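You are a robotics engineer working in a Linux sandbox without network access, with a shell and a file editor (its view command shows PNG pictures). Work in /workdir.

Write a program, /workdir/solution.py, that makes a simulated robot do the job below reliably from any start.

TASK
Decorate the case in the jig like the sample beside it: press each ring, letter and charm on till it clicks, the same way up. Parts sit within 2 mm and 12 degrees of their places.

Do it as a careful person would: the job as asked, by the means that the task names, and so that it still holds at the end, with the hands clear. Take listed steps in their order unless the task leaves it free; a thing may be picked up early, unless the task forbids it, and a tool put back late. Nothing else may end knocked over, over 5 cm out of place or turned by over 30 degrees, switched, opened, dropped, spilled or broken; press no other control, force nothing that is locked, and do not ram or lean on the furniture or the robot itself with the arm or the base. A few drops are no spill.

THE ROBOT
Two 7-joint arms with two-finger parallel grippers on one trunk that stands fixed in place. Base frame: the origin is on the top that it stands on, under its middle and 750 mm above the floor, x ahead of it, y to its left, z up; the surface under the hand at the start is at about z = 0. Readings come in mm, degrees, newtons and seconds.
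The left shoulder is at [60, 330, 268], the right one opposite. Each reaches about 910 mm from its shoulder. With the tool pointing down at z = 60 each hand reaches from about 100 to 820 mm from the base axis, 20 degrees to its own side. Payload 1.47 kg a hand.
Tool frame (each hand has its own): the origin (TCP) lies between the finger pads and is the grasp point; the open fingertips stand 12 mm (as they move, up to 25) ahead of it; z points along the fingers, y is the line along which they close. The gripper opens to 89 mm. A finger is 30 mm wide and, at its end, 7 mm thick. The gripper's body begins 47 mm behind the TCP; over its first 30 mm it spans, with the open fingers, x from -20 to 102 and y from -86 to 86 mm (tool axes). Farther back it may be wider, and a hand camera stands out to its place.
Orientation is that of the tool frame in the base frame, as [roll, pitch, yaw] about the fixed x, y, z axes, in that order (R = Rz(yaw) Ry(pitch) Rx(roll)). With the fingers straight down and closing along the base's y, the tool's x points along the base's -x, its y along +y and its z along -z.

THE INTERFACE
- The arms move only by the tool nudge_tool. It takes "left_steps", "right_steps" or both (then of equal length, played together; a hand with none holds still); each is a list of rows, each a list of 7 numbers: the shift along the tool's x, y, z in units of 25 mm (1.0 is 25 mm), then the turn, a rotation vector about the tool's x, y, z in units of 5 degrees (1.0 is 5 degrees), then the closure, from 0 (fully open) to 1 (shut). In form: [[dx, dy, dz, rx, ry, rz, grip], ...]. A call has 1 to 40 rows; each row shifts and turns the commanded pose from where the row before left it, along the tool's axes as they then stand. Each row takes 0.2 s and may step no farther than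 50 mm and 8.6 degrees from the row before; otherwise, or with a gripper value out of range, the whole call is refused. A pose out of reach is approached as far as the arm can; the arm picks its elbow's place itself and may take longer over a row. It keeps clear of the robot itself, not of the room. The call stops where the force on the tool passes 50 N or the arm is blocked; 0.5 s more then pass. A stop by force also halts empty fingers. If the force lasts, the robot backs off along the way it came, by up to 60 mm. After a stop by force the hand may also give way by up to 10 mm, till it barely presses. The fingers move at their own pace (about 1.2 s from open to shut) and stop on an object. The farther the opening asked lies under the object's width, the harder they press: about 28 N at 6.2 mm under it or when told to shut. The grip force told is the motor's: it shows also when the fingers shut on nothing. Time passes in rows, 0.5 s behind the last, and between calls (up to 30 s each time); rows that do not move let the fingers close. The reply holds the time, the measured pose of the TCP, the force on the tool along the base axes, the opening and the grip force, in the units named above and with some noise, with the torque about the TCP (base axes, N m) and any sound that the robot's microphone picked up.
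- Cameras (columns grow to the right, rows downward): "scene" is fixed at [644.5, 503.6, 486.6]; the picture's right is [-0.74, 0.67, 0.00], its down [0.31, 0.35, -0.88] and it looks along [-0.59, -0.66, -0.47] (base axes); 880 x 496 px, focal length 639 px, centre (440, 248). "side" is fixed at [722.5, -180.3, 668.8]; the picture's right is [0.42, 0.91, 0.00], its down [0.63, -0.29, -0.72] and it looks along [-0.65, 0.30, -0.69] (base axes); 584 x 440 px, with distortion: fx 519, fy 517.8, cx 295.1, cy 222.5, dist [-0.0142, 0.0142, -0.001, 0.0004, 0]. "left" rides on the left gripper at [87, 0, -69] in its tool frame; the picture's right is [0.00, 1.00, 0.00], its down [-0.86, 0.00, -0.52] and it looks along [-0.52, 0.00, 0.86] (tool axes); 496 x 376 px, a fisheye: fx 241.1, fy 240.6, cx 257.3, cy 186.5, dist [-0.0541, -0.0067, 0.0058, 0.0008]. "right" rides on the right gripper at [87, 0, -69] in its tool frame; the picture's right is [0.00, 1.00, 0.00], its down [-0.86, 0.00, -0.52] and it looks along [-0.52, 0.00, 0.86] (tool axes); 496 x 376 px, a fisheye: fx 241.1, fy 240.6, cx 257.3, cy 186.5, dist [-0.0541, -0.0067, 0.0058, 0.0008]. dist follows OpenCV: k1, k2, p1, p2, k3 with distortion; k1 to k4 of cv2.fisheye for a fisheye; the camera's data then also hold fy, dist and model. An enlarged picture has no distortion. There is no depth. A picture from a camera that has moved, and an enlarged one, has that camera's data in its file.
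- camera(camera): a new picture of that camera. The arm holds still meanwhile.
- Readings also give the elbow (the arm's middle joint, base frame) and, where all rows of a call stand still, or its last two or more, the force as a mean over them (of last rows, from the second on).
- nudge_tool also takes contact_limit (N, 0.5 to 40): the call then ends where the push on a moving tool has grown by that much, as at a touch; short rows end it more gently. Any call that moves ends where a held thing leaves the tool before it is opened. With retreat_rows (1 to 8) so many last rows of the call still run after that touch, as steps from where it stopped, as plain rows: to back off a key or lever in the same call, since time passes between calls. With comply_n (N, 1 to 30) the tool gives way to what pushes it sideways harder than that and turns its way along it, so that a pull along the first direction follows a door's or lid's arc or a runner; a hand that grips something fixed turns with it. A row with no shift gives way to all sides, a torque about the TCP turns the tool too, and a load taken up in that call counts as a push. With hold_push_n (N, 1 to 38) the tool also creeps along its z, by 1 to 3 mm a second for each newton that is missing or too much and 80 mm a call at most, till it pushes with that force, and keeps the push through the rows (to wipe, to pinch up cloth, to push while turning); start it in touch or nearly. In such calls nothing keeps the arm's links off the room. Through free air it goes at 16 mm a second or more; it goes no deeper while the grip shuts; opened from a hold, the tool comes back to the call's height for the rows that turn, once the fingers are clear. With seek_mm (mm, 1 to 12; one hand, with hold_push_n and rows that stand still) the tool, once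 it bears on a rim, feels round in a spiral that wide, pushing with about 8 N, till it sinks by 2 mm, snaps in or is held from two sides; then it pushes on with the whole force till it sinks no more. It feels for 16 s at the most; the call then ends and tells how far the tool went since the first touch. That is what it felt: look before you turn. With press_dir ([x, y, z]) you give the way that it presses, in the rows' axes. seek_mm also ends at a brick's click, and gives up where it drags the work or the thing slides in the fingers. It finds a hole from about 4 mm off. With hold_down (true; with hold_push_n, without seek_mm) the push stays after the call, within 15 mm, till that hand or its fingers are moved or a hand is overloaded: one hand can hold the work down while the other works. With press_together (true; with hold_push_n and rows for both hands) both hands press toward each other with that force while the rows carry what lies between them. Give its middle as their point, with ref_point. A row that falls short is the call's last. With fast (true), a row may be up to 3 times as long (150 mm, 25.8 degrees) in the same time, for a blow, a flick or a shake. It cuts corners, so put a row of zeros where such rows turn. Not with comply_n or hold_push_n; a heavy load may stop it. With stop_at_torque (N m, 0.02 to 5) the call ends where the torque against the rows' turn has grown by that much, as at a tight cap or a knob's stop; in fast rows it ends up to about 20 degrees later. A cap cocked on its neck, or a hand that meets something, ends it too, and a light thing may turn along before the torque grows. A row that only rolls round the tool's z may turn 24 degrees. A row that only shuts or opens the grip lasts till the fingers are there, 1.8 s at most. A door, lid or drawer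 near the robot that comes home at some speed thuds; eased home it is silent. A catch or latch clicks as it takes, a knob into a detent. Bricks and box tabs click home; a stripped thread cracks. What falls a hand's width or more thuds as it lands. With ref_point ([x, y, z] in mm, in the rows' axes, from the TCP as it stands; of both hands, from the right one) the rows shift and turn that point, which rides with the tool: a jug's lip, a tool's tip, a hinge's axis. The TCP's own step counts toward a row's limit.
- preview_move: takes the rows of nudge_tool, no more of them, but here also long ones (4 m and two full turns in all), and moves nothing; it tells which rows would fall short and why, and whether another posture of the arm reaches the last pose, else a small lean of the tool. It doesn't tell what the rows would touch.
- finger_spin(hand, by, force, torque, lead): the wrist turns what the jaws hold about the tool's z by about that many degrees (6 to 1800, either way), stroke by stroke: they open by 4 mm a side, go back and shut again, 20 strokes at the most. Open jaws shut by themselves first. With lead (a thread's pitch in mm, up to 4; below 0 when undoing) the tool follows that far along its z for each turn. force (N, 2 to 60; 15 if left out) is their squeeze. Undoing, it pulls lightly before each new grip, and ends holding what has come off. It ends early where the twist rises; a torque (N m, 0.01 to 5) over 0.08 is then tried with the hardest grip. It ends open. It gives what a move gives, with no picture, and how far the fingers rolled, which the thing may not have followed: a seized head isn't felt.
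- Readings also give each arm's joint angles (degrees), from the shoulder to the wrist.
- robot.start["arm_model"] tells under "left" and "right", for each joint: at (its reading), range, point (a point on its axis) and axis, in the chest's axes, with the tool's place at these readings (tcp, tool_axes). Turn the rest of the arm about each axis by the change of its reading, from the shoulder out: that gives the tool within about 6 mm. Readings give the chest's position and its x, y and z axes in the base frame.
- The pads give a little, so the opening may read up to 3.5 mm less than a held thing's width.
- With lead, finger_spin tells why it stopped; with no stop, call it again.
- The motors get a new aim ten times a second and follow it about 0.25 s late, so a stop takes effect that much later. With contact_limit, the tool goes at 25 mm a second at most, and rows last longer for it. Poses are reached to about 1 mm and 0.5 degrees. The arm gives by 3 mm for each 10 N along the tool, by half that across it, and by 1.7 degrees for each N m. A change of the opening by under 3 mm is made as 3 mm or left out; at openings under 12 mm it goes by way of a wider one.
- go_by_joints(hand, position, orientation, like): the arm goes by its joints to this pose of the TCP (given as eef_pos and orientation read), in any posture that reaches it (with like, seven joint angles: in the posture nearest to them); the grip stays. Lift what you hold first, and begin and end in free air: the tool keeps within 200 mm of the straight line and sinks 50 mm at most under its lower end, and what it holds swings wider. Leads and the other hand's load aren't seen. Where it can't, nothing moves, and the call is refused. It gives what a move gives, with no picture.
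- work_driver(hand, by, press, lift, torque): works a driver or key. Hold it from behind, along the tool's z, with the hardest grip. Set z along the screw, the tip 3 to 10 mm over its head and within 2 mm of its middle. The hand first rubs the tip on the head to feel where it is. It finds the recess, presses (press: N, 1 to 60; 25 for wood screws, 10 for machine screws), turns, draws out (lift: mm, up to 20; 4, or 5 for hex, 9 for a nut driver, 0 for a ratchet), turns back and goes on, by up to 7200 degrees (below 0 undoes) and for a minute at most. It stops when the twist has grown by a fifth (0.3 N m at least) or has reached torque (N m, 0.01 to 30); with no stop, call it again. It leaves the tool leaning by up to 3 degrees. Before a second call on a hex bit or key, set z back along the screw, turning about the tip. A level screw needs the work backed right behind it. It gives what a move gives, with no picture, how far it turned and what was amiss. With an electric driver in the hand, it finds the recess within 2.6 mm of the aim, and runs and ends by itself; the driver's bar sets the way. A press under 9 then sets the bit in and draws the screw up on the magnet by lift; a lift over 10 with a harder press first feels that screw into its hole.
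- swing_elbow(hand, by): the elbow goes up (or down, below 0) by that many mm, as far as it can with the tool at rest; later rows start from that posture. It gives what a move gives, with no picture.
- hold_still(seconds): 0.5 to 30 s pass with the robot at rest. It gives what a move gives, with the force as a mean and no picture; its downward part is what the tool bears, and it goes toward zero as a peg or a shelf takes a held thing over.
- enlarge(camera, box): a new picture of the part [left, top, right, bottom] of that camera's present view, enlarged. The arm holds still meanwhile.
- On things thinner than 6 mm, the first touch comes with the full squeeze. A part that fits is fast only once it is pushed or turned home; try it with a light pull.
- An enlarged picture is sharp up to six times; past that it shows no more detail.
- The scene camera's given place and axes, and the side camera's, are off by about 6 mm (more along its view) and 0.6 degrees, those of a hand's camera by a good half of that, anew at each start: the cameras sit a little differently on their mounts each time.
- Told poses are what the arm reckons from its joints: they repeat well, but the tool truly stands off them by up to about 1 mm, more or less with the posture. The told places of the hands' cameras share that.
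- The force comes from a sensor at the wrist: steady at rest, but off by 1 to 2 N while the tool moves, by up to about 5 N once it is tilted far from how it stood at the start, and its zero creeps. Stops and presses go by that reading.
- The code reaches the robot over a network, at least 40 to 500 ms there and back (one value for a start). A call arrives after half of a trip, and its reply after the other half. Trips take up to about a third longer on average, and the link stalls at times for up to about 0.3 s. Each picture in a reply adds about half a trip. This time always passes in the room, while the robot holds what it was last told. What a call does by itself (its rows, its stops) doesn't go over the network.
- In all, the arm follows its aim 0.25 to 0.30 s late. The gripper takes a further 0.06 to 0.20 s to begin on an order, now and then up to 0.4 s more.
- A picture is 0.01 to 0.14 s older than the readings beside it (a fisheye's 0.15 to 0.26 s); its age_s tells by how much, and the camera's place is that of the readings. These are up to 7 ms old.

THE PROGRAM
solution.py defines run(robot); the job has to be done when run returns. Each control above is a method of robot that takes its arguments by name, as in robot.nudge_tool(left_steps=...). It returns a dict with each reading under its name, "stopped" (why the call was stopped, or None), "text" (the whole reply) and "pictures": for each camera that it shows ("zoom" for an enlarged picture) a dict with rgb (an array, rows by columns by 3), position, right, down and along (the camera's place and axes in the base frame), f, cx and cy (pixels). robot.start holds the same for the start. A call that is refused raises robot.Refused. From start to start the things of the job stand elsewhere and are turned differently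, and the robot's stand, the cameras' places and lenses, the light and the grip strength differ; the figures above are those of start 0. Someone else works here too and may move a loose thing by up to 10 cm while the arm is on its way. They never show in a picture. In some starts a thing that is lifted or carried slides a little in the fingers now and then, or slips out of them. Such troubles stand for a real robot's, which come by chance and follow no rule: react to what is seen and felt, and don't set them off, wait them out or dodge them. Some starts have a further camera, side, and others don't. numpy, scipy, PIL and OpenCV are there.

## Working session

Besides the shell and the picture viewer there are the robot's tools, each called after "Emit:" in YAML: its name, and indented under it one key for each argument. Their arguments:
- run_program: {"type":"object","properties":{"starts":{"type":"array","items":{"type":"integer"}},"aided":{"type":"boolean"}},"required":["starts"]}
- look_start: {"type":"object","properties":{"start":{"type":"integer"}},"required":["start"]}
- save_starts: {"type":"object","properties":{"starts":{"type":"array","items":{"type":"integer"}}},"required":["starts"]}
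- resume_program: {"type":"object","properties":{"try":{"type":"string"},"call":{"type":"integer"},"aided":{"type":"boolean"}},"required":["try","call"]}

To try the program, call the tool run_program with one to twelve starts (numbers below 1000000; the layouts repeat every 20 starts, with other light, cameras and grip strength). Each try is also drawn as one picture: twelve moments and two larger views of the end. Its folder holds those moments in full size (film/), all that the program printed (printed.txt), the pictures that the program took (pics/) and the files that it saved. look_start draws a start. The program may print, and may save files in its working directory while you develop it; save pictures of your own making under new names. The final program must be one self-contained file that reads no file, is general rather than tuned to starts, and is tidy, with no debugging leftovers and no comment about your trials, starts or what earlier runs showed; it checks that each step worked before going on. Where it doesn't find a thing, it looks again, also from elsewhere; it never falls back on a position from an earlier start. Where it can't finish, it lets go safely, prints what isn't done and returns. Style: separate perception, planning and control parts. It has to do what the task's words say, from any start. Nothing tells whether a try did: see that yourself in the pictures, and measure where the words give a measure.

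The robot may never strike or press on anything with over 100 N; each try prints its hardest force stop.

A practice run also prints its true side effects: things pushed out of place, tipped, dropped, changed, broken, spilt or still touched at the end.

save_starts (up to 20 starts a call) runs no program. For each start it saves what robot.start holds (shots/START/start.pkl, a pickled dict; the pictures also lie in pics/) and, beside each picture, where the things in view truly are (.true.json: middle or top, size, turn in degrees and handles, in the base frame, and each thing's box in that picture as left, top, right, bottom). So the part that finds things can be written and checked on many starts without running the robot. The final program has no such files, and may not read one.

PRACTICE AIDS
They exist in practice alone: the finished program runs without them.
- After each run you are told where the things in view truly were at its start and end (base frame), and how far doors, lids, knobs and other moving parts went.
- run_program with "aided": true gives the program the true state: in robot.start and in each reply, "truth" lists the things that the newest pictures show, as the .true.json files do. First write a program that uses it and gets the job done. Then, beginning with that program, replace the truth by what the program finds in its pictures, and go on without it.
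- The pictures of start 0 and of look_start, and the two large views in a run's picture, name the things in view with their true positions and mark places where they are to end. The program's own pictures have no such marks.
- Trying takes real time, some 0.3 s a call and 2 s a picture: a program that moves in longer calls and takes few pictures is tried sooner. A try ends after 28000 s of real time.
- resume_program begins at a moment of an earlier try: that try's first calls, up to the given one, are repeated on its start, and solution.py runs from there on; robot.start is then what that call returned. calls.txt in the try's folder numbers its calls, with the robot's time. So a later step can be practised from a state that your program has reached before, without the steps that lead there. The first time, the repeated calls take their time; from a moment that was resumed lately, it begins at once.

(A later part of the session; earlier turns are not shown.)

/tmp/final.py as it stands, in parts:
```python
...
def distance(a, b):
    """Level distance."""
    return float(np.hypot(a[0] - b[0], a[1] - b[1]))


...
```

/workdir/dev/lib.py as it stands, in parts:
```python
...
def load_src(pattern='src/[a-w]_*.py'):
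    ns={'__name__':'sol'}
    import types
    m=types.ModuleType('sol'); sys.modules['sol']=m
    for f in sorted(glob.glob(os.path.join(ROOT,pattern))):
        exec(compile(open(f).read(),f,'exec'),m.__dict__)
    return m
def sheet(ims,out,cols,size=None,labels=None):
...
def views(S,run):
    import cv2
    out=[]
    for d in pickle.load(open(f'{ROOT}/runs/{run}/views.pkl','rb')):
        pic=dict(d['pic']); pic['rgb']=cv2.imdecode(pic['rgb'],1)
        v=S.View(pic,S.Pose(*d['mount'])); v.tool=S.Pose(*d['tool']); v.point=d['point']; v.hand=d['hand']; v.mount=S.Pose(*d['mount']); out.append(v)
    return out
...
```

```bash
cd /workdir && cut -c1-330 runs/019_start7/log.txt | sed 's/another posture of the arm reache[^"]*//g; s/ and 0.0 degrees//g; s/the arm would meet//g' | head -52
```

```text
   staged [ 281.6 -128.4  200.1] -138 [11.7, -36.9, 27.6, 150.7, 18.0, 64.1, -15.9] ["right joints allow a turn about the tool's z of: [220.0, -240.0]"]
   goj [ 281.6 -128.2  200.2] 42 [-29.4, -4.5, 68.5, 123.6, -175.0, -58.3, -5.7] []
>> heart 90 ['ok', 'ok', 'ok', " row 12 (row 12:  the robot's body; short by 12.0 mm; "]
   heart [ 281.9 -128.3  199.9] 90 [-23.2, -3.5, 63.2, 123.5, -176.4, -58.2, -51.9] ["right joints allow a turn about the tool's z of: [290.0, -120.0]"]
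   heart [206.8 -24.4 124.6] 90 [-58.0, -25.6, 108.3, 122.9, -149.2, -53.0, -57.7] ["right joints allow a turn about the tool's z of: [180.0, -140.0]"]
   heart [ 170.9 -180.1  124.3] 90 [-8.5, -27.8, 46.6, 154.2, -153.4, -49.0, -73.6] ["right joints allow a turn about the tool's z of: [20.0, -130.0]"]
   heart [ 170.6 -266.9   74.4] 90 [2.0, -22.6, 19.4, 166.9, -167.0, -35.2, -80.7] ["right joints allow a turn about the tool's z of: [10.0, 0.0]"]
   heart [ 170.7 -266.9   65.3] 90 [1.7, -20.4, 20.0, 167.2, -167.1, -32.6, -80.4] ["right joints allow a turn about the tool's z of: [10.0, 0.0]"]
   heart [ 171.1 -266.7   75. ] 90 [2.0, -22.6, 19.4, 166.8, -167.0, -35.2, -80.6] ["right joints allow a turn about the tool's z of: [10.0, 0.0]"]
   heart [ 207.1 -111.1   75. ] 90 [-59.0, -12.7, 107.5, 140.6, -159.6, -37.2, -57.7] ["right joints allow a turn about the tool's z of: [220.0, -130.0]"]
   heart [ 207.1 -111.5   65.5] 90 [-62.4, -14.2, 110.1, 141.3, -156.7, -36.0, -60.9] ["right joints allow a turn about the tool's z of: [220.0, -130.0]"]
   goj [ 281.5 -128.3  199.7] 42 [-30.9, -5.5, 69.2, 123.9, -173.7, -58.1, -7.5] []
>> heart -90 [" row 8, 9, 10 (row 8:  the robot's body; short by 60.0 mm; another posture of the arm re", " row 10, 11, 12, 13 (row 10:  the robot's body; short by 36.0 mm; another posture of the", " row 8 (row 8:  the robot's body; short by 59
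   goj [ 281.6 -128.3  199.7] 42 [-31.0, -5.5, 69.3, 123.9, -173.7, -58.1, -7.6] []
>> heart 180 [" row 9, 10, 11 (row 9:  the robot's body; short by 28.0 mm; another posture of the arm r", " row 12, 13, 14, 15 (row 12:  the robot's body; short by 54.0 mm; another posture of the", 'ok', " row 12 (row 12:  the robot's body; sho
   heart [ 281.7 -128.4  199.8] -180 [-22.4, -3.6, 62.5, 123.6, -176.4, -58.1, -141.9] ["right joints allow a turn about the tool's z of: [360.0, -30.0]"]
   heart [ 119.9 -111.   125.3] -180 [-7.1, -29.4, 64.3, 147.5, -145.8, -51.6, -148.9] ["right joints allow a turn about the tool's z of: [190.0, -60.0]"]
>>    FAILED [ 171. -267.   75.] the right arm didn't arrive (out of reach)
   FAIL [ 173.6 -258.    74.9] -164 [-14.3, -25.1, 32.7, 166.7, -157.1, -37.0, 161.7] ["right joints allow a turn about the tool's z of: [0.0, -100.0]"]
>>    back FAILED
   FAIL [ 174.  -257.4  129.3] -164 [-0.5, -31.8, 21.2, 161.7, -165.3, -49.4, 172.4] ["right joints allow a turn about the tool's z of: [0.0, -150.0]"]
   goj [ 281.7 -128.5  200.5] 42 [-29.0, -4.6, 68.1, 123.6, -174.9, -58.3, -6.2] []
>> star 90 ['ok', 'ok', 'ok', 'ok']
   star [ 281.7 -127.9  200.1] 90 [-23.8, -3.4, 63.9, 123.4, -176.4, -58.3, -51.9] ["right joints allow a turn about the tool's z of: [290.0, -120.0]"]
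   star [333.2 -68.9 124.9] 90 [-89.9, -29.4, 119.0, 113.5, -148.8, -55.6, -76.6] ["right joints allow a turn about the tool's z of: [280.0, -120.0]"]
   star [ 172.1 -131.8  125. ] 90 [-16.2, -24.2, 62.0, 146.7, -151.3, -48.9, -66.1] ["right joints allow a turn about the tool's z of: [290.0, -140.0]"]
   star [ 171.4 -218.7   74.5] 90 [-10.8, -22.1, 42.7, 162.5, -154.6, -36.7, -81.0] ["right joints allow a turn about the tool's z of: [10.0, -120.0]"]
   star [ 171.9 -218.3   65. ] 90 [-11.9, -19.6, 44.5, 162.8, -154.9, -33.9, -80.2] ["right joints allow a turn about the tool's z of: [10.0, -120.0]"]
   star [ 171.7 -218.6   74.7] 90 [-10.7, -22.1, 42.5, 162.6, -154.7, -36.7, -81.0] ["right joints allow a turn about the tool's z of: [10.0, -120.0]"]
   star [ 332.9 -156.4   74.2] 90 [-97.8, -24.5, 118.7, 128.8, -148.2, -43.6, -90.8] ["right joints allow a turn about the tool's z of: [300.0, -110.0]"]
   star [ 333.1 -155.9   65.9] 90 [-99.1, -25.5, 120.0, 129.2, -146.7, -42.6, -92.2] ["right joints allow a turn about the tool's z of: [300.0, -110.0]"]
   goj [ 282.3 -128.2  200. ] 42 [-30.5, -5.2, 69.0, 123.7, -174.1, -58.1, -6.7] []
>> star 162 [" row 8 (row 8:  the robot's body; short by 43.0 mm; ", " row 10 (row 10:  the robot's body; short by 48.0 mm; ", 'ok', 'ok']
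   star [ 282.  -128.   200.2] 162 [-24.2, -3.4, 64.3, 123.4, -176.4, -58.3, -123.9] ["right joints allow a turn about the tool's z of: [360.0, -50.0]"]
   star [ 250.  -128.9  125.2] 162 [-49.7, -8.5, 90.9, 134.9, -168.1, -45.5, -129.2] ["right joints allow a turn about the tool's z of: [200.0, -50.0]"]
   star [ 172.  -219.    75.1] 162 [-11.9, -22.4, 43.6, 162.5, -154.2, -37.0, -153.6] ["right joints allow a turn about the tool's z of: [20.0, -50.0]"]
   star [ 171.8 -219.    64.8] 162 [-13.0, -19.9, 45.4, 162.8, -154.6, -34.1, -152.8] ["right joints allow a turn about the tool's z of: [10.0, -50.0]"]
   star [ 171.8 -219.2   75.4] 162 [-11.6, -22.4, 43.3, 162.5, -154.3, -37.0, -153.5] ["right joints allow a turn about the tool's z of: [20.0, -50.0]"]
   star [ 332.8 -155.5   74.5] 162 [-99.8, -23.3, 121.6, 128.3, -150.3, -43.1, -160.7] ["right joints allow a turn about the tool's z of: [360.0, -40.0]"]
   star [ 332.6 -155.7   65.7] 162 [-101.1, -24.3, 122.8, 128.9, -148.8, -42.0, -162.2] ["right joints allow a turn about the tool's z of: [360.0, -40.0]"]
   goj [ 281.6 -128.2  200.5] 42 [-29.3, -5.2, 67.9, 123.7, -174.2, -58.2, -6.7] []
>> star -126 [" row 9, 10, 11 (row 9:  the robot's body; short by 22.0 mm; another posture of the arm r", " row 12, 13, 14 (row 12:  the robot's body; short by 58.0 mm; another posture of the arm", " row 9 (row 9:  the robot's body; short by 47
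   goj [ 281.5 -128.3  200.4] 42 [-29.3, -5.2, 67.9, 123.8, -174.2, -58.1, -6.8] []
>> star -90 [" row 9 (row 9:  the robot's body; short by 54.0 mm; ", " row 13 (row 13:  the robot's body; short by 58.0 mm; ", " row 9 (row 9:  the robot's body; short by 31.
   goj [ 281.5 -128.3  200.4] 42 [-29.3, -5.2, 67.9, 123.8, -174.2, -58.1, -6.8] []
>> star -18 [" row 8 (row 8:  the robot's body; short by 11.0 mm; ", " row 13 (row 13:  the robot's body; short by 22.0 mm; ", " row 7 (row 7:  the robot's body; short by 9.0
   goj [ 281.5 -128.3  200.4] 42 [-29.3, -5.2, 67.9, 123.8, -174.2, -58.1, -6.8] []
>> star 54 [" row 6, 7, 8, 9 (row 6:  the robot's body; short by 12.0 mm; another posture of the arm ", " row 10, 11, 12, 13 (row 10:  the robot's body; short by 12.0 mm; another posture of the", " row 5, 6, 7, 8 (row 5:  the robot's body; shor
   goj [ 282.  -127.9  199.7] -138 [12.9, -36.2, 26.5, 150.5, 17.2, 63.9, -15.3] []
   parked [ 309.8 -450.5  299.4] 180 [-13.3, -40.8, -9.0, 139.5, -5.8, 81.0, -19.2] ["right joints allow a turn about the tool's z of: [290.0, -240.0]"]
```

```bash
cd /workdir && cat > dev/t9.py <<'EOF'
import sys; sys.path.insert(0,'dev')
from lib import *
import numpy as np, cv2
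S=load_src()
ims=[];lab=[]
for run in ('016_start7','016_start14'):
    V=views(S,run)
    n=0
    for i,v in enumerate(V[:125]):
        if i<24 or not v.truth: continue
        if 25<=i<=57:
            d=v.point
            if abs(d[0]-(267 if '7' in run else 317))<4:
                ims.append(cv2.resize(v.rgb,(230,230),interpolation=cv2.INTER_AREA)); lab.append(f'{run[9:]} {i}')
        elif any('yellow' in t['name'] and S.distance(t['centre'],v.point)<8 for t in v.truth) and n<4:
            n+=1; ims.append(cv2.resize(v.rgb,(230,230),interpolation=cv2.INTER_AREA)); lab.append(f'{run[9:]} {i}')
sheet(ims,'/tmp/t9.png',6,labels=lab)
EOF
sed -i "s/v.hand=d\['hand'\];/v.hand=d['hand']; v.truth=d.get('truth'); v.t=d.get('t');/" dev/lib.py; python3 dev/t9.py
```

```text
(no output)
```

View /tmp/t9.png

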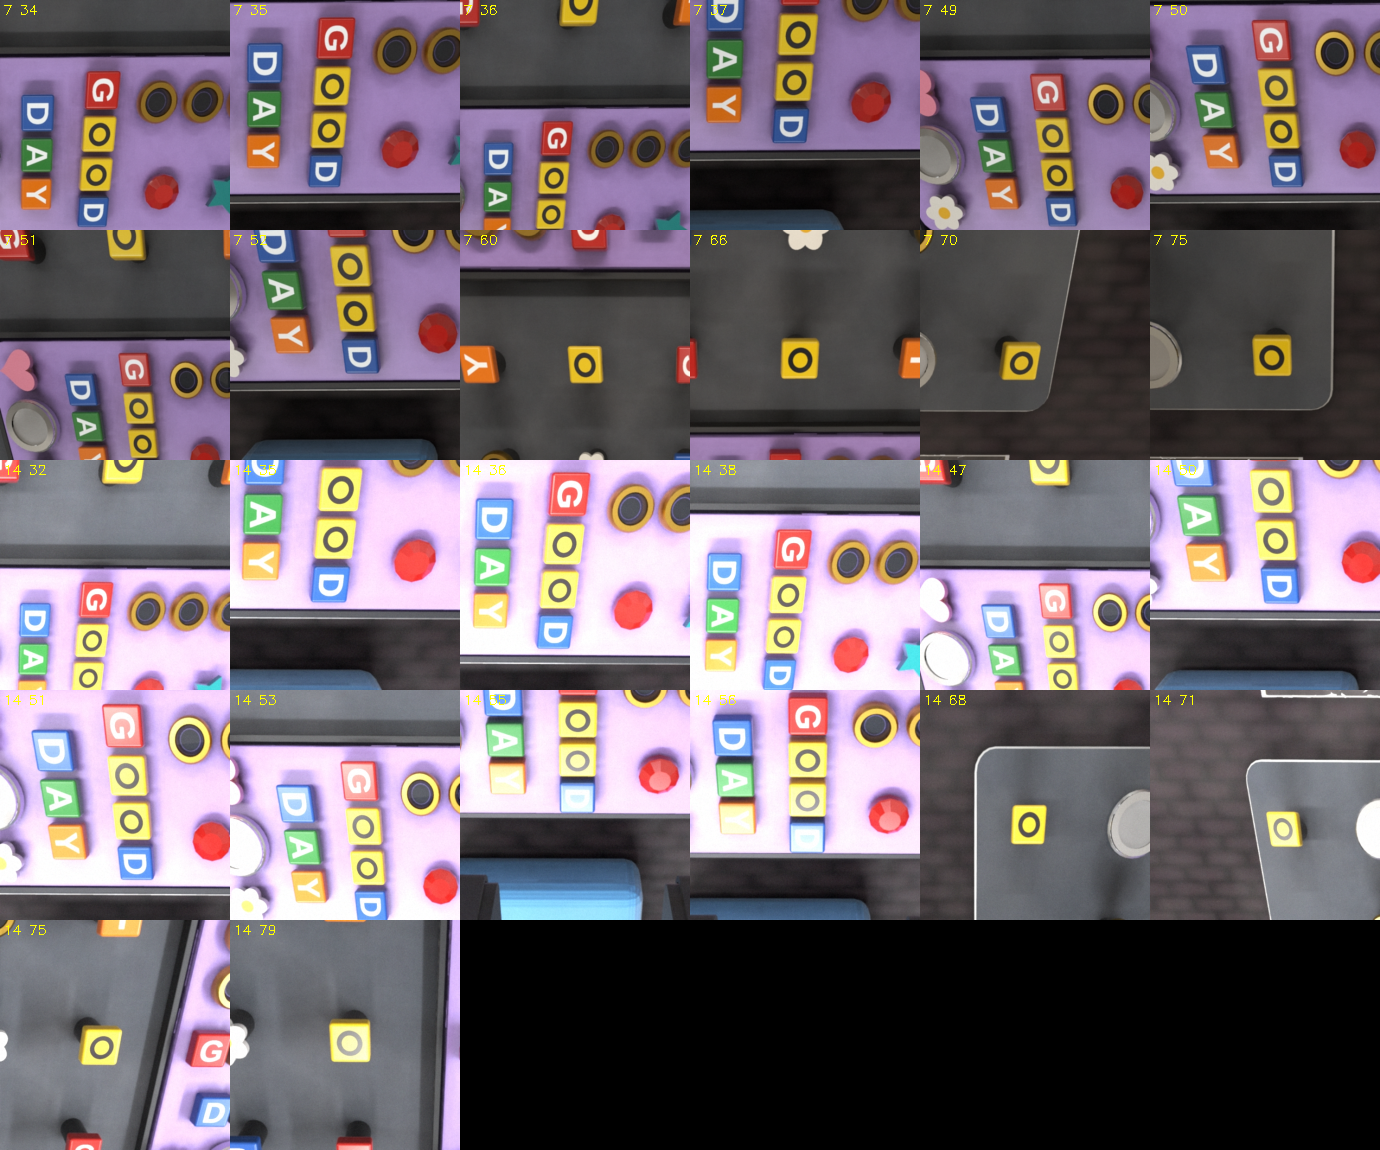

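```bash
cd /workdir && ls && ls src dev runs && wc -l src/*.py && cat dev/build.sh
```

```text
dev
pics
runs
shots
solution.py
src
start0
dev:
base.py
build.sh
check.py
collect.py
debug.py
e1.py
e2.py
e3.py
e4.py
e5.py
geo.py
kin.py
lib.py
mont.py
mounts.pkl
reach.py
reach2.py
t1.py
t2.py
t3.py
t4.py
t5.py
t6.py
t7.py
t8.py
t9.py

runs:
002_start2
003_start0
004_start0
005_start0
006_start0
007_start0
008_start14
008_start2
008_start3
009_start3
010_start3
011_start0
012_start0
013_start0
014_start1
014_start14
014_start2
014_start3
015_start3
016_start1
016_start14
016_start2
016_start4
016_start5
016_start7
017_start7
018_start7
019_start7

src:
a_head.py
b_view.py
c_shapes.py
d_edges.py
e_cases.py
f_parts.py
h_plan.py
m_arm.py
n_scout.py
p_job.py
   88 src/a_head.py
   43 src/b_view.py
   74 src/c_shapes.py
  129 src/d_edges.py
   98 src/e_cases.py
   77 src/f_parts.py
  138 src/h_plan.py
  174 src/m_arm.py
  209 src/n_scout.py
  198 src/p_job.py
 1228 total
#!/bin/bash
cd /workdir
cat src/[a-w]_*.py > /tmp/final.py; python3 dev/check.py /tmp/final.py long
if [ "$1" = final ]; then cp /tmp/final.py solution.py; else cat /tmp/final.py dev/debug.py $@ > solution.py; fi
python3 -c "exec(compile(open('solution.py').read().replace(\"open('log.txt','w')\",'None'),'s','exec'),{'__name__':'__main__'})"; wc -l solution.py
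```

```bash
cd /workdir && cat src/a_head.py src/b_view.py src/c_shapes.py src/d_edges.py
```

```text
"""Decorate the case in the jig like the sample beside it.

Perception fits edge models of the cases, studs and parts to the hand cameras'
pictures. Planning matches loose parts to the sample and finds an order and grips
that leave room for the fingers. Control picks each part, finds its stud by sight
and touch, and presses until the click is heard.
"""
import re
from contextlib import suppress
from dataclasses import dataclass, replace
from functools import cached_property
from itertools import chain, permutations, product

import cv2
import numpy as np
from scipy.ndimage import map_coordinates
from scipy.optimize import least_squares, minimize
from scipy.spatial.transform import Rotation

# Lengths are in mm, angles in degrees and forces in N, in the robot's base frame.

HANDS = ("left", "right")
TOOL_DOWN = np.diag([-1.0, 1.0, -1.0])
MAX_OPENING = 89.0
FINGER_WIDTH, FINGER_THICKNESS = 30.0, 7.0
TIP_REACH = 24.6                # fingertips ahead of the TCP at small openings
CAMERA_AHEAD = 87.0             # a hand's camera from its TCP, along the tool's x
TOUCH = 4.5                     # the push that counts as a touch
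UP = np.array([0.0, 0.0, 1.0])


def turn(yaw):
    """Rotation about the vertical."""
    return Rotation.from_euler("z", yaw, degrees=True).as_matrix()


def wrap(angle, period=360.0):
    """The angle of least size that equals this one, given the period."""
    return (angle + period / 2) % period - period / 2


def heading(vector):
    return np.degrees(np.arctan2(vector[1], vector[0]))


def distance(a, b):
    """Level distance."""
    return float(np.hypot(a[0] - b[0], a[1] - b[1]))


def at_height(point, z):
    return np.array([point[0], point[1], z], float)


@dataclass
class Pose:
    """A rigid placement: where a frame's origin is and how its axes lie."""
    p: np.ndarray
    R: np.ndarray

    @staticmethod
    def level(p, yaw):
        return Pose(np.array(p, float), turn(yaw))

    @property
    def yaw(self):
        return heading(self.R[:, 0])

    def apply(self, points):
        return np.asarray(points) @ self.R.T + self.p

    def inverse(self):
        return Pose(-self.R.T @ self.p, self.R.T)

    def __matmul__(self, other):
        return Pose(self.apply(other.p), self.R @ other.R)

    def shifted(self, shift):
        return Pose(self.p + shift, self.R)

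    def moved(self, step):
        """Shifted by step[:3] and turned about its own origin by the rotation vector step[3:]."""
        spin = Rotation.from_rotvec(np.array(step[3:], float), degrees=True).as_matrix()
        return Pose(self.p + step[:3], spin @ self.R)



IDENTITY = Pose(np.zeros(3), np.eye(3))

# ---------------------------------------------------------------- perception: pictures

class View:
    """A picture with its camera; `mount` corrects the camera's told pose."""

    def __init__(self, picture, mount=None):
        self.rgb = np.ascontiguousarray(picture["rgb"], np.uint8)
        axes = np.column_stack([picture["right"], picture["down"], picture["along"]])
        self.told = Pose(np.array(picture["position"], float), Rotation.from_matrix(axes).as_matrix())
        self.camera = self.told if mount is None else self.told @ mount
        self.focal = np.array([picture["f"], picture.get("fy", picture["f"])], float)
        self.centre = np.array([picture["cx"], picture["cy"]], float) - 0.5
        self.fisheye = np.array(picture["dist"], float) if picture.get("model") == "fisheye" else None

    def project(self, points):
        local = (np.asarray(points, float) - self.camera.p) @ self.camera.R
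        if self.fisheye is None:
            flat = local[..., :2] / np.maximum(local[..., 2:], 1e-3)
        else:
            off_axis = np.linalg.norm(local[..., :2], axis=-1, keepdims=True) + 1e-9
            angle = np.minimum(np.arctan2(off_axis, local[..., 2:]), 1.6)
            bend = 1 + sum(k * angle ** (2 * i + 2) for i, k in enumerate(self.fisheye))
            flat = local[..., :2] / off_axis * angle * bend
        return flat * self.focal + self.centre

    def shows(self, pixels, margin=3):
        height, width = self.rgb.shape[:2]
        return np.all((pixels >= margin) & (pixels < [width - margin, height - margin]), axis=-1)

    def rectified(self, pose, half, scale):
        """The plane z = 0 of `pose` as seen from above, with a mask of what the picture covers.

        Columns run along the pose's x and rows along its y, `scale` pixels to the mm."""
        xs, ys = (np.arange(-round(h * scale), round(h * scale) + 1) / scale for h in half)
        grid = np.stack([*np.meshgrid(xs, ys), np.zeros((len(ys), len(xs)))], axis=-1)
        pixels = self.project(pose.apply(grid)).astype(np.float32)
        source_scale = self.focal[0] / np.linalg.norm(pose.p - self.camera.p)
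        source = self.rgb
        if source_scale > 1.3 * scale:
            source = cv2.GaussianBlur(source, (0, 0), 0.4 * source_scale / scale)
        return cv2.remap(source, pixels[..., 0], pixels[..., 1], cv2.INTER_LINEAR), self.shows(pixels)



# ---------------------------------------------------------------- perception: shapes

def polygon(radii, corners):
    """Corners at even angles round the origin, their radii taken in turn from `radii`."""
    angles = np.arange(corners) * 2 * np.pi / corners
    return np.resize(radii, corners)[:, None] * np.column_stack([np.cos(angles), np.sin(angles)])


def heart_outline(length, width):
    t = np.linspace(0, 2 * np.pi, 60, endpoint=False)
    curve = np.column_stack([13 * np.cos(t) - 5 * np.cos(2 * t) - 2 * np.cos(3 * t) - np.cos(4 * t), np.sin(t) ** 3])
    low, high = curve.min(axis=0), curve.max(axis=0)
    return (curve - (low + high) / 2) / (high - low) * [length, width]


def flower_outline(radius, petal_radius):
    off_petal = np.radians(wrap(np.arange(72) * 5.0, 60))
    reach = radius - petal_radius
    bulge = np.sqrt(np.maximum(petal_radius ** 2 - (reach * np.sin(off_petal)) ** 2, 0))
    return polygon(reach * np.cos(off_petal) + bulge, 72)


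@dataclass(eq=False)
class Shape:
    """A kind of thing: an outline lofted through rings of (scale, depth), from the middle of its top outward.

    The origin is the middle of the top. `creases` always show as lines, `flanks` only where they bound the shape."""
    name: str
    corners: np.ndarray
    height: float
    creases: list
    flanks: list = ()
    period: float = 0           # the least turn that maps the outline onto itself; 0 if it is round
    grips: tuple = ()           # directions in its own axes along which the fingers can close on it
    shade: int = 0              # 1 if it is always lighter than what is around it, -1 if darker

    def __post_init__(self):
        loop = np.vstack([self.corners, self.corners[:1]])
        run = np.concatenate([[0], np.cumsum(np.linalg.norm(np.diff(loop, axis=0), axis=1))])
        points = np.column_stack([np.interp(np.linspace(0, run[-1], 121), run, loop[:, axis]) for axis in (0, 1)])
        along = np.diff(points, axis=0)
        self.outline = (points[1:] + points[:-1]) / 2
        self.tangents = along / np.linalg.norm(along, axis=1, keepdims=True)
        self.radius = np.linalg.norm(self.corners, axis=1).max()

    def visible_edges(self, eye):
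        """Points and directions of the edges that are seen from `eye`, all in the shape's axes."""
        profile = np.array([(0, 0), *self.creases, *self.flanks], float)
        outward = self.tangents[:, ::-1] * [1, -1]
        rings = np.array([np.column_stack([self.outline * scale, np.full(len(outward), -depth)])
                          for scale, depth in profile[1:]])
        faces = np.array([np.column_stack([outward * sink, np.sum(outward * self.outline, axis=1) * growth])
                          for growth, sink in np.diff(profile, axis=0)])
        seen = np.sum(faces * (eye - rings), axis=2) > 0
        seen[len(self.creases):-1] &= ~seen[len(self.creases) + 1:]
        return rings[seen], np.pad(self.tangents, ((0, 0), (0, 1)))[np.nonzero(seen)[1]]


STUD = Shape("stud", polygon(2.1, 48), 3, [(1, 0)], shade=1)
BOSS = Shape("lens boss", polygon(4.15, 48), 3, [(1, 0)], shade=-1)
RING = Shape("lens ring", polygon(9, 48), 6, [(0.66, 0), (0.89, 0)], [(0.98, 6)], grips=(0, 90))
LETTER = Shape("letter", polygon(7.5 * 2 ** 0.5, 8)[1::2], 8, [(0.855, 0)],
               [(0.9, 0.2), (0.95, 0.55), (1, 1.5), (1, 6.5), (0.95, 7.5), (0.9, 7.8)], 90, (0, 90))
PART_SHAPES = (
    RING,
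    LETTER,
    Shape("ring holder", polygon(13.5, 48), 8, [(0.7, 0), (0.925, 0), (0.925, 2), (1, 2.9)], grips=(0, 90)),
    Shape("gem", polygon(8.5, 12), 8, [(0.53, 0), (1, 3.85)], [(1, 8)], 30, (15, 75, 105, 165)),
    Shape("star", polygon([11, 5.5], 10), 8, [(1, 0)], [(1, 4)], 72, (0, 72, 144)),
    Shape("heart", heart_outline(16.8, 18.8) - [0.45, 0], 8, [(1, 0)], [(1, 4)], 360, (0,)),
    Shape("flower", flower_outline(9.3, 3.3), 8, [(1, 0)], [(1, 4)], 60, (30, 90, 150)),
)


# ---------------------------------------------------------------- perception: finding shapes by their edges

@dataclass
class Sighting:
    """A shape fitted to one picture; `score` runs from 0 to 1."""
    shape: Shape
    pose: Pose
    score: float
    view: View


def gradients(image, blur):
    smooth = cv2.GaussianBlur(image.astype(np.float32), (0, 0), blur)
    return cv2.Sobel(smooth, cv2.CV_32F, 1, 0), cv2.Sobel(smooth, cv2.CV_32F, 0, 1)


def edge_field(image, blur):
    """Structure of a colour picture's edges: the gradient's squares xx, xy and yy at each pixel."""
    gx, gy = gradients(image, blur)
    return [(a * b).sum(axis=2) for a, b in ((gx, gx), (gx, gy), (gy, gy))]


def peak_offset(left, middle, right):
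    return 0.5 * (right - left) / max(2 * middle - left - right, 1e-6)


class Patch:
    """A level part of a picture, seen from above, in which shapes are searched for."""

    def __init__(self, view, pose, half, scale):
        self.view, self.pose, self.scale = view, pose, scale
        self.image, self.covered = view.rectified(pose, half, scale)
        self.middle = (np.array(self.image.shape[1::-1]) - 1) / 2

    def colours(self, pose, offsets):
        """The colours at level offsets from a pose."""
        places = self.pose.inverse().apply(pose.apply(np.pad(offsets, ((0, 0), (0, 1)))))
        columns, rows = np.clip(np.rint(places[:, :2] * self.scale + self.middle), 0, 2 * self.middle).astype(int).T
        return self.image[rows, columns] * self.covered[rows, columns, None].astype(float)

    def normalised(self, field, strength):
        """A field of edge directions in which every edge well above the grain counts the same."""
        grain = np.median(strength[self.covered]) if self.covered.any() else 0.0
        return (field * (self.covered / (strength + 5 * grain + 1))[..., None]).astype(np.float32)

    @cached_property
    def lines(self):
        """Edge directions by their doubled angles, whichever side is the lighter."""
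        xx, xy, yy = edge_field(self.image, 1.0)
        return self.normalised(np.dstack([xx - yy, 2 * xy]), xx + yy)

    @cached_property
    def slopes(self):
        """Edge directions, pointing to the lighter side."""
        slope = np.dstack(gradients(self.image.mean(axis=2), 1.0))
        size = np.linalg.norm(slope, axis=2)
        return self.normalised(slope * size[..., None], size ** 2)

    def agreement(self, shape, yaw):
        """For each pixel, how well the edges around it follow the shape's when it stands there."""
        eye = turn(-yaw) @ self.pose.inverse().apply(self.view.camera.p)
        points, tangents = shape.visible_edges(eye)
        points = eye + (points - eye) * eye[2] / (eye[2] - points[:, 2:])
        pixels = np.rint((points @ turn(yaw).T)[:, :2] * self.scale).astype(int)
        inward = np.arctan2(tangents[:, 1], tangents[:, 0]) + np.radians(yaw + 90)
        field, angles, sign = (self.slopes, inward, shape.shade) if shape.shade else (self.lines, 2 * inward, 1)
        reach = np.abs(pixels).max()
        kernel = np.zeros((2 * reach + 1, 2 * reach + 1, 2), np.float32)
        np.add.at(kernel, (pixels[:, 1] + reach, pixels[:, 0] + reach),
                  np.column_stack([np.cos(angles), np.sin(angles)]) * sign / len(points))
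        return cv2.matchTemplate(np.pad(field, ((reach, reach), (reach, reach), (0, 0))), kernel, cv2.TM_CCORR)

    def search(self, shape, count=1, within=np.inf):
        """The best places for a shape no farther than `within` from the patch's middle, best first."""
        yaws = np.arange(0, shape.period or 1, 6.0 if shape.period < 360 else 9.0)
        maps = np.array([self.agreement(shape, yaw) for yaw in yaws])
        best, found = maps.max(axis=0), []
        rows, columns = np.indices(best.shape)
        left = np.where(np.hypot(columns - self.middle[0], rows - self.middle[1]) <= within * self.scale, best, -2)
        left = np.pad(left[1:-1, 1:-1], 1, constant_values=-3)
        for _ in range(count):
            row, column = np.unravel_index(left.argmax(), left.shape)
            fine = np.clip([peak_offset(*best[row, column - 1:column + 2]),
                            peak_offset(*best[row - 1:row + 2, column])], -0.5, 0.5)
            place = at_height(([column, row] + fine - self.middle) / self.scale, 0)
            pose = self.pose @ Pose.level(place, yaws[maps[:, row, column].argmax()])
            found.append(Sighting(shape, pose, float(left[row, column]), self.view))
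            cv2.circle(left, (int(column), int(row)), round((shape.radius + 4) * self.scale), -2, -1)
        return found


def refine(sighting, freedom=None):
    """Move a sighting to where its edges fit best; the rows of `freedom` are the steps it may take."""
    shape, view, pose = sighting.shape, sighting.view, sighting.pose
    if freedom is None:
        freedom = np.diag([1.0, 1, 0, 0, 0, 6])[[0, 1, 5] if shape.period else [0, 1]]
    points, tangents = shape.visible_edges(pose.inverse().apply(view.camera.p))
    pixels = view.project(pose.apply(points))
    along = view.project(pose.apply(points + 0.1 * tangents)) - pixels
    nx, ny = (along[:, ::-1] * [1, -1] / np.linalg.norm(along, axis=1, keepdims=True)).T
    across = np.column_stack([nx * nx, 2 * nx * ny, ny * ny])
    pixels_per_mm = view.focal[0] / np.linalg.norm(pose.p - view.camera.p)
    step = np.zeros(len(freedom))
    for blur in (0.3, 0.12):
        edges = edge_field(view.rgb, max(blur * pixels_per_mm, 0.8))
        noise = np.median(edges[0] + edges[2]) + 1

        def strengths(step):
            at = view.project(pose.moved(step @ freedom).apply(points))
            sampled = np.column_stack([map_coordinates(layer, at.T[::-1], order=1) for layer in edges])
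            return np.sum(sampled * across, axis=1) / noise, (sampled[:, 0] + sampled[:, 2]) / noise

        simplex = step + np.vstack([np.zeros(len(step)), np.eye(len(step)) * blur])
        step = minimize(lambda s: -np.mean((np.abs(strengths(s)[0]) + 4) ** 0.25), step, method="Nelder-Mead",
                        options=dict(initial_simplex=simplex, xatol=0.01, fatol=1)).x
    aligned, total = strengths(step)
    return Sighting(shape, pose.moved(step @ freedom), float(np.mean((2 * aligned - total) / (total + 6))), view)


def triangulate(sightings):
    """The point nearest to all lines of sight, and how far the worst of them passes it."""
    eyes = np.array([s.view.camera.p for s in sightings])
    rays = np.array([s.pose.p for s in sightings]) - eyes
    rays /= np.linalg.norm(rays, axis=1, keepdims=True)
    across = np.eye(3) - rays[:, :, None] * rays[:, None, :]
    point = np.linalg.solve(across.sum(axis=0), np.einsum("nij,nj->i", across, eyes))
    return point, np.linalg.norm(np.einsum("nij,nj->ni", across, point - eyes), axis=1).max()
```

```bash
cd /workdir && cat src/e_cases.py src/f_parts.py
```

```text
# ---------------------------------------------------------------- perception: the cases and their studs

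CASE_SIZE = np.array([164.0, 80.0])


@dataclass
class Case:
    """A phone case; its pose lies in the middle of its top, with x along its length."""
    pose: Pose
    bare: float                 # share of its top that nothing covers

    def holds(self, point, margin=0.0):
        return bool(np.all(np.abs(self.pose.inverse().apply(point)[:2]) < CASE_SIZE / 2 + margin))


def find_cases(view, middle, half):
    """The lilac cases that a picture shows whole, taken to lie at the height of `middle`."""
    patch = Patch(view, Pose.level(middle, 0), half, 1.0)
    red, green, blue = np.moveaxis(cv2.GaussianBlur(patch.image.astype(np.float32), (0, 0), 1.0), 2, 0)
    lilac = (blue > 80) & (blue > 0.93 * red) & (red > green + 0.03 * blue) & (blue > 1.09 * green) & patch.covered
    joined = cv2.morphologyEx(lilac.astype(np.uint8), cv2.MORPH_CLOSE, np.ones((21, 21), np.uint8))
    joined = cv2.morphologyEx(joined, cv2.MORPH_OPEN, np.ones((15, 15), np.uint8))
    cases = []
    for contour in cv2.findContours(joined, cv2.RETR_EXTERNAL, cv2.CHAIN_APPROX_SIMPLE)[0]:
        centre, size, angle = cv2.minAreaRect(contour)
        if np.all(np.abs(np.array([max(size), min(size)]) / CASE_SIZE - 1) < 0.17):
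            inside = cv2.fillPoly(np.zeros_like(joined), [cv2.convexHull(contour)], 1) > 0
            yaw = wrap(angle + 90 * (size[1] > size[0]), 180)
            cases.append(Case(Pose.level(middle + at_height(centre - patch.middle, 0), yaw), lilac[inside].mean()))
    return cases


def find_studs(view, case):
    """The studs and lens bosses that a picture shows bare on a case."""
    patch = Patch(view, case.pose.shifted(STUD.height * UP), CASE_SIZE / 2 + 12, 5.0)
    grey = patch.image.mean(axis=2)
    case_grey = np.percentile(grey[patch.covered], 75) if patch.covered.any() else 0.0
    found = []
    for shape in (BOSS, STUD):
        for sighting in patch.search(shape, count=24):
            middle, around = (patch.colours(sighting.pose, polygon(radius, 12)).mean(axis=1) for radius in (1.5, 7.5))
            dark = middle.max() < 0.55 * around.min()
            if sighting.score > 0.55 and around.min() > 0.55 * case_grey and dark == (shape is BOSS):
                found.append(sighting)
    return found


def pair_up(points, pattern, slack, tolerance):
    """Match points to a pattern that is shifted against them by up to `slack`: the shift and the index pairs."""
    gaps = pattern[None, :, :2] - points[:, None, :2]
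    shifts = [np.zeros(2), *gaps[np.linalg.norm(gaps, axis=2) < slack]]
    shift = min(shifts, key=lambda s: np.minimum(np.linalg.norm(gaps - s, axis=2).min(axis=1), tolerance).sum())
    misses = np.linalg.norm(gaps - shift, axis=2)
    return shift, [(i, row.argmin()) for i, row in enumerate(misses) if row.min() < tolerance]


def adjust_mount(views, case):
    """Correct a hand camera's mount so that all its pictures of the case agree on where the studs are.

    Gives the mount, the studs as (shape, point) and the typical disagreement left."""
    landmarks, seen = [], []
    for view in views:
        found = find_studs(view, case)
        if len(found) < 3:
            continue
        points = np.array([sighting.pose.p for sighting in found])
        shift, pairs = np.zeros(2), []
        if landmarks:
            shift, pairs = pair_up(points, np.array([point for _, point in landmarks]), 20, 5)
        pairs = dict(pairs)
        for i, sighting in enumerate(found):
            if i not in pairs:
                pairs[i] = len(landmarks)
            landmarks[pairs[i]:pairs[i] + 1] = [(sighting.shape, points[i] + at_height(shift, 0))]
            seen.append((pairs[i], view.told, view.camera.inverse().apply(points[i])))
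    index = np.array([i for i, _, _ in seen], int)
    if len(seen) < 2 * len(landmarks) + 6:
        return None
    told_p, told_r = np.array([told.p for _, told, _ in seen]), np.array([told.R for _, told, _ in seen])
    rays = np.array([ray for _, _, ray in seen])
    counts = np.bincount(index)

    def spots(x):
        mount = IDENTITY.moved(x[:6])
        eyes, aims = told_p + told_r @ mount.p, np.einsum("nij,nj->ni", told_r @ mount.R, rays)
        return eyes + aims * (x[6] - eyes[:, 2:]) / aims[:, 2:]

    def residuals(x):
        hits = spots(x)
        means = np.column_stack([np.bincount(index, hits[:, axis]) / counts for axis in (0, 1)])
        return np.concatenate([(hits[:, :2] - means[index]).ravel(), x[:3] * 0.05, x[3:6] * 0.3])

    fit = least_squares(residuals, [0] * 6 + [case.pose.p[2] + STUD.height], loss="soft_l1", f_scale=0.3)
    hits = spots(fit.x)
    studs = [(shape, np.median(hits[index == i], axis=0)) for i, (shape, _) in enumerate(landmarks) if counts[i] > 1]
    return IDENTITY.moved(fit.x[:6]), studs, 1.5 * np.median(np.abs(fit.fun[:-6]))


# ---------------------------------------------------------------- perception: parts

PART_SCORE = 0.55               # least edge score of a part seen from near by
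PLAIN_FACE = 25.0               # least mean chroma of a letter's face that no glare hides


@dataclass(eq=False)
class Part:
    """A part found in pictures; `face` is the chroma of its top, in its own axes."""
    shape: Shape
    pose: Pose
    face: np.ndarray

    @property
    def legible(self):
        return self.shape is not LETTER or np.linalg.norm(self.face, axis=2).mean() > PLAIN_FACE

    def turned(self, angle):
        """The same part, with its axes named otherwise."""
        middle = (len(self.face) - 1) / 2
        face = cv2.warpAffine(self.face, cv2.getRotationMatrix2D((middle, middle), angle, 1), self.face.shape[:2])
        return Part(self.shape, self.pose @ Pose.level(np.zeros(3), angle), face)

    def likeness(self, other):
        """1 for the same colour and print, the same way up."""
        return float(np.sum(self.face * other.face) / (np.linalg.norm(self.face) * np.linalg.norm(other.face) + 1))


def face_of(sighting):
    image = sighting.view.rectified(sighting.pose, (6, 6), 3.0)[0].astype(np.float32)
    return image - image.mean(axis=2, keepdims=True)


def spot_parts(view, pose, half):
    """The points of a level area at which a distant picture may show parts."""
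    patch = Patch(view, pose, half, 2.5)
    points = []
    for sighting in sorted((s for shape in PART_SHAPES for s in patch.search(shape, 12)), key=lambda s: -s.score):
        if sighting.score > 0.5 and all(distance(sighting.pose.p, point) > 13 for point in points):
            points.append(sighting.pose.p)
    return points


def fit_part(views, point, slack, shapes=PART_SHAPES):
    """The upright part that pictures from different places show near a point, or None."""
    def search(shapes, point, slack):
        half = slack + max(shape.radius for shape in shapes) + 6
        patches = [Patch(view, Pose.level(point, 0), (half, half), 4.0) for view in views]
        return [[patch.search(shape, within=slack)[0] for patch in patches] for shape in shapes]

    def quality(sightings):
        return np.mean([sighting.score for sighting in sightings])

    best = None
    for rough in sorted(search(shapes, point, slack), key=quality)[-2:]:
        middle, miss = triangulate(rough)
        if miss < 3 and abs(middle[2] - point[2]) < 45:
            fine = [refine(sighting) for sighting in search([rough[0].shape], middle, 2.5)[0]]
            if best is None or quality(fine) > quality(best):
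                best = fine
    if best is None or quality(best) < PART_SCORE or triangulate(best)[1] > 1.0:
        return None
    shape, middle = best[0].shape, triangulate(best)[0]
    yaw = best[0].pose.yaw + np.mean([wrap(s.pose.yaw - best[0].pose.yaw, shape.period or 360) for s in best])
    faces = [face_of(Sighting(shape, Pose.level(s.pose.p, yaw), s.score, s.view)) for s in best]
    return Part(shape, Pose.level(middle, yaw), max(faces, key=np.linalg.norm))


def fit_held(view, shape, tool, held):
    """How far a picture shows a held part from `held`, its pose in the tool's axes, if it has kept its depth."""
    guess = tool @ held
    half = shape.radius + 14
    rough = Patch(view, guess, (half, half), 4.0).search(replace(shape, period=0), within=9)[0]
    fine = refine(replace(rough, shape=shape), np.pad(tool.R.T[:2], ((0, 0), (0, 3))))
    return (tool.inverse() @ fine.pose).p - held.p
```

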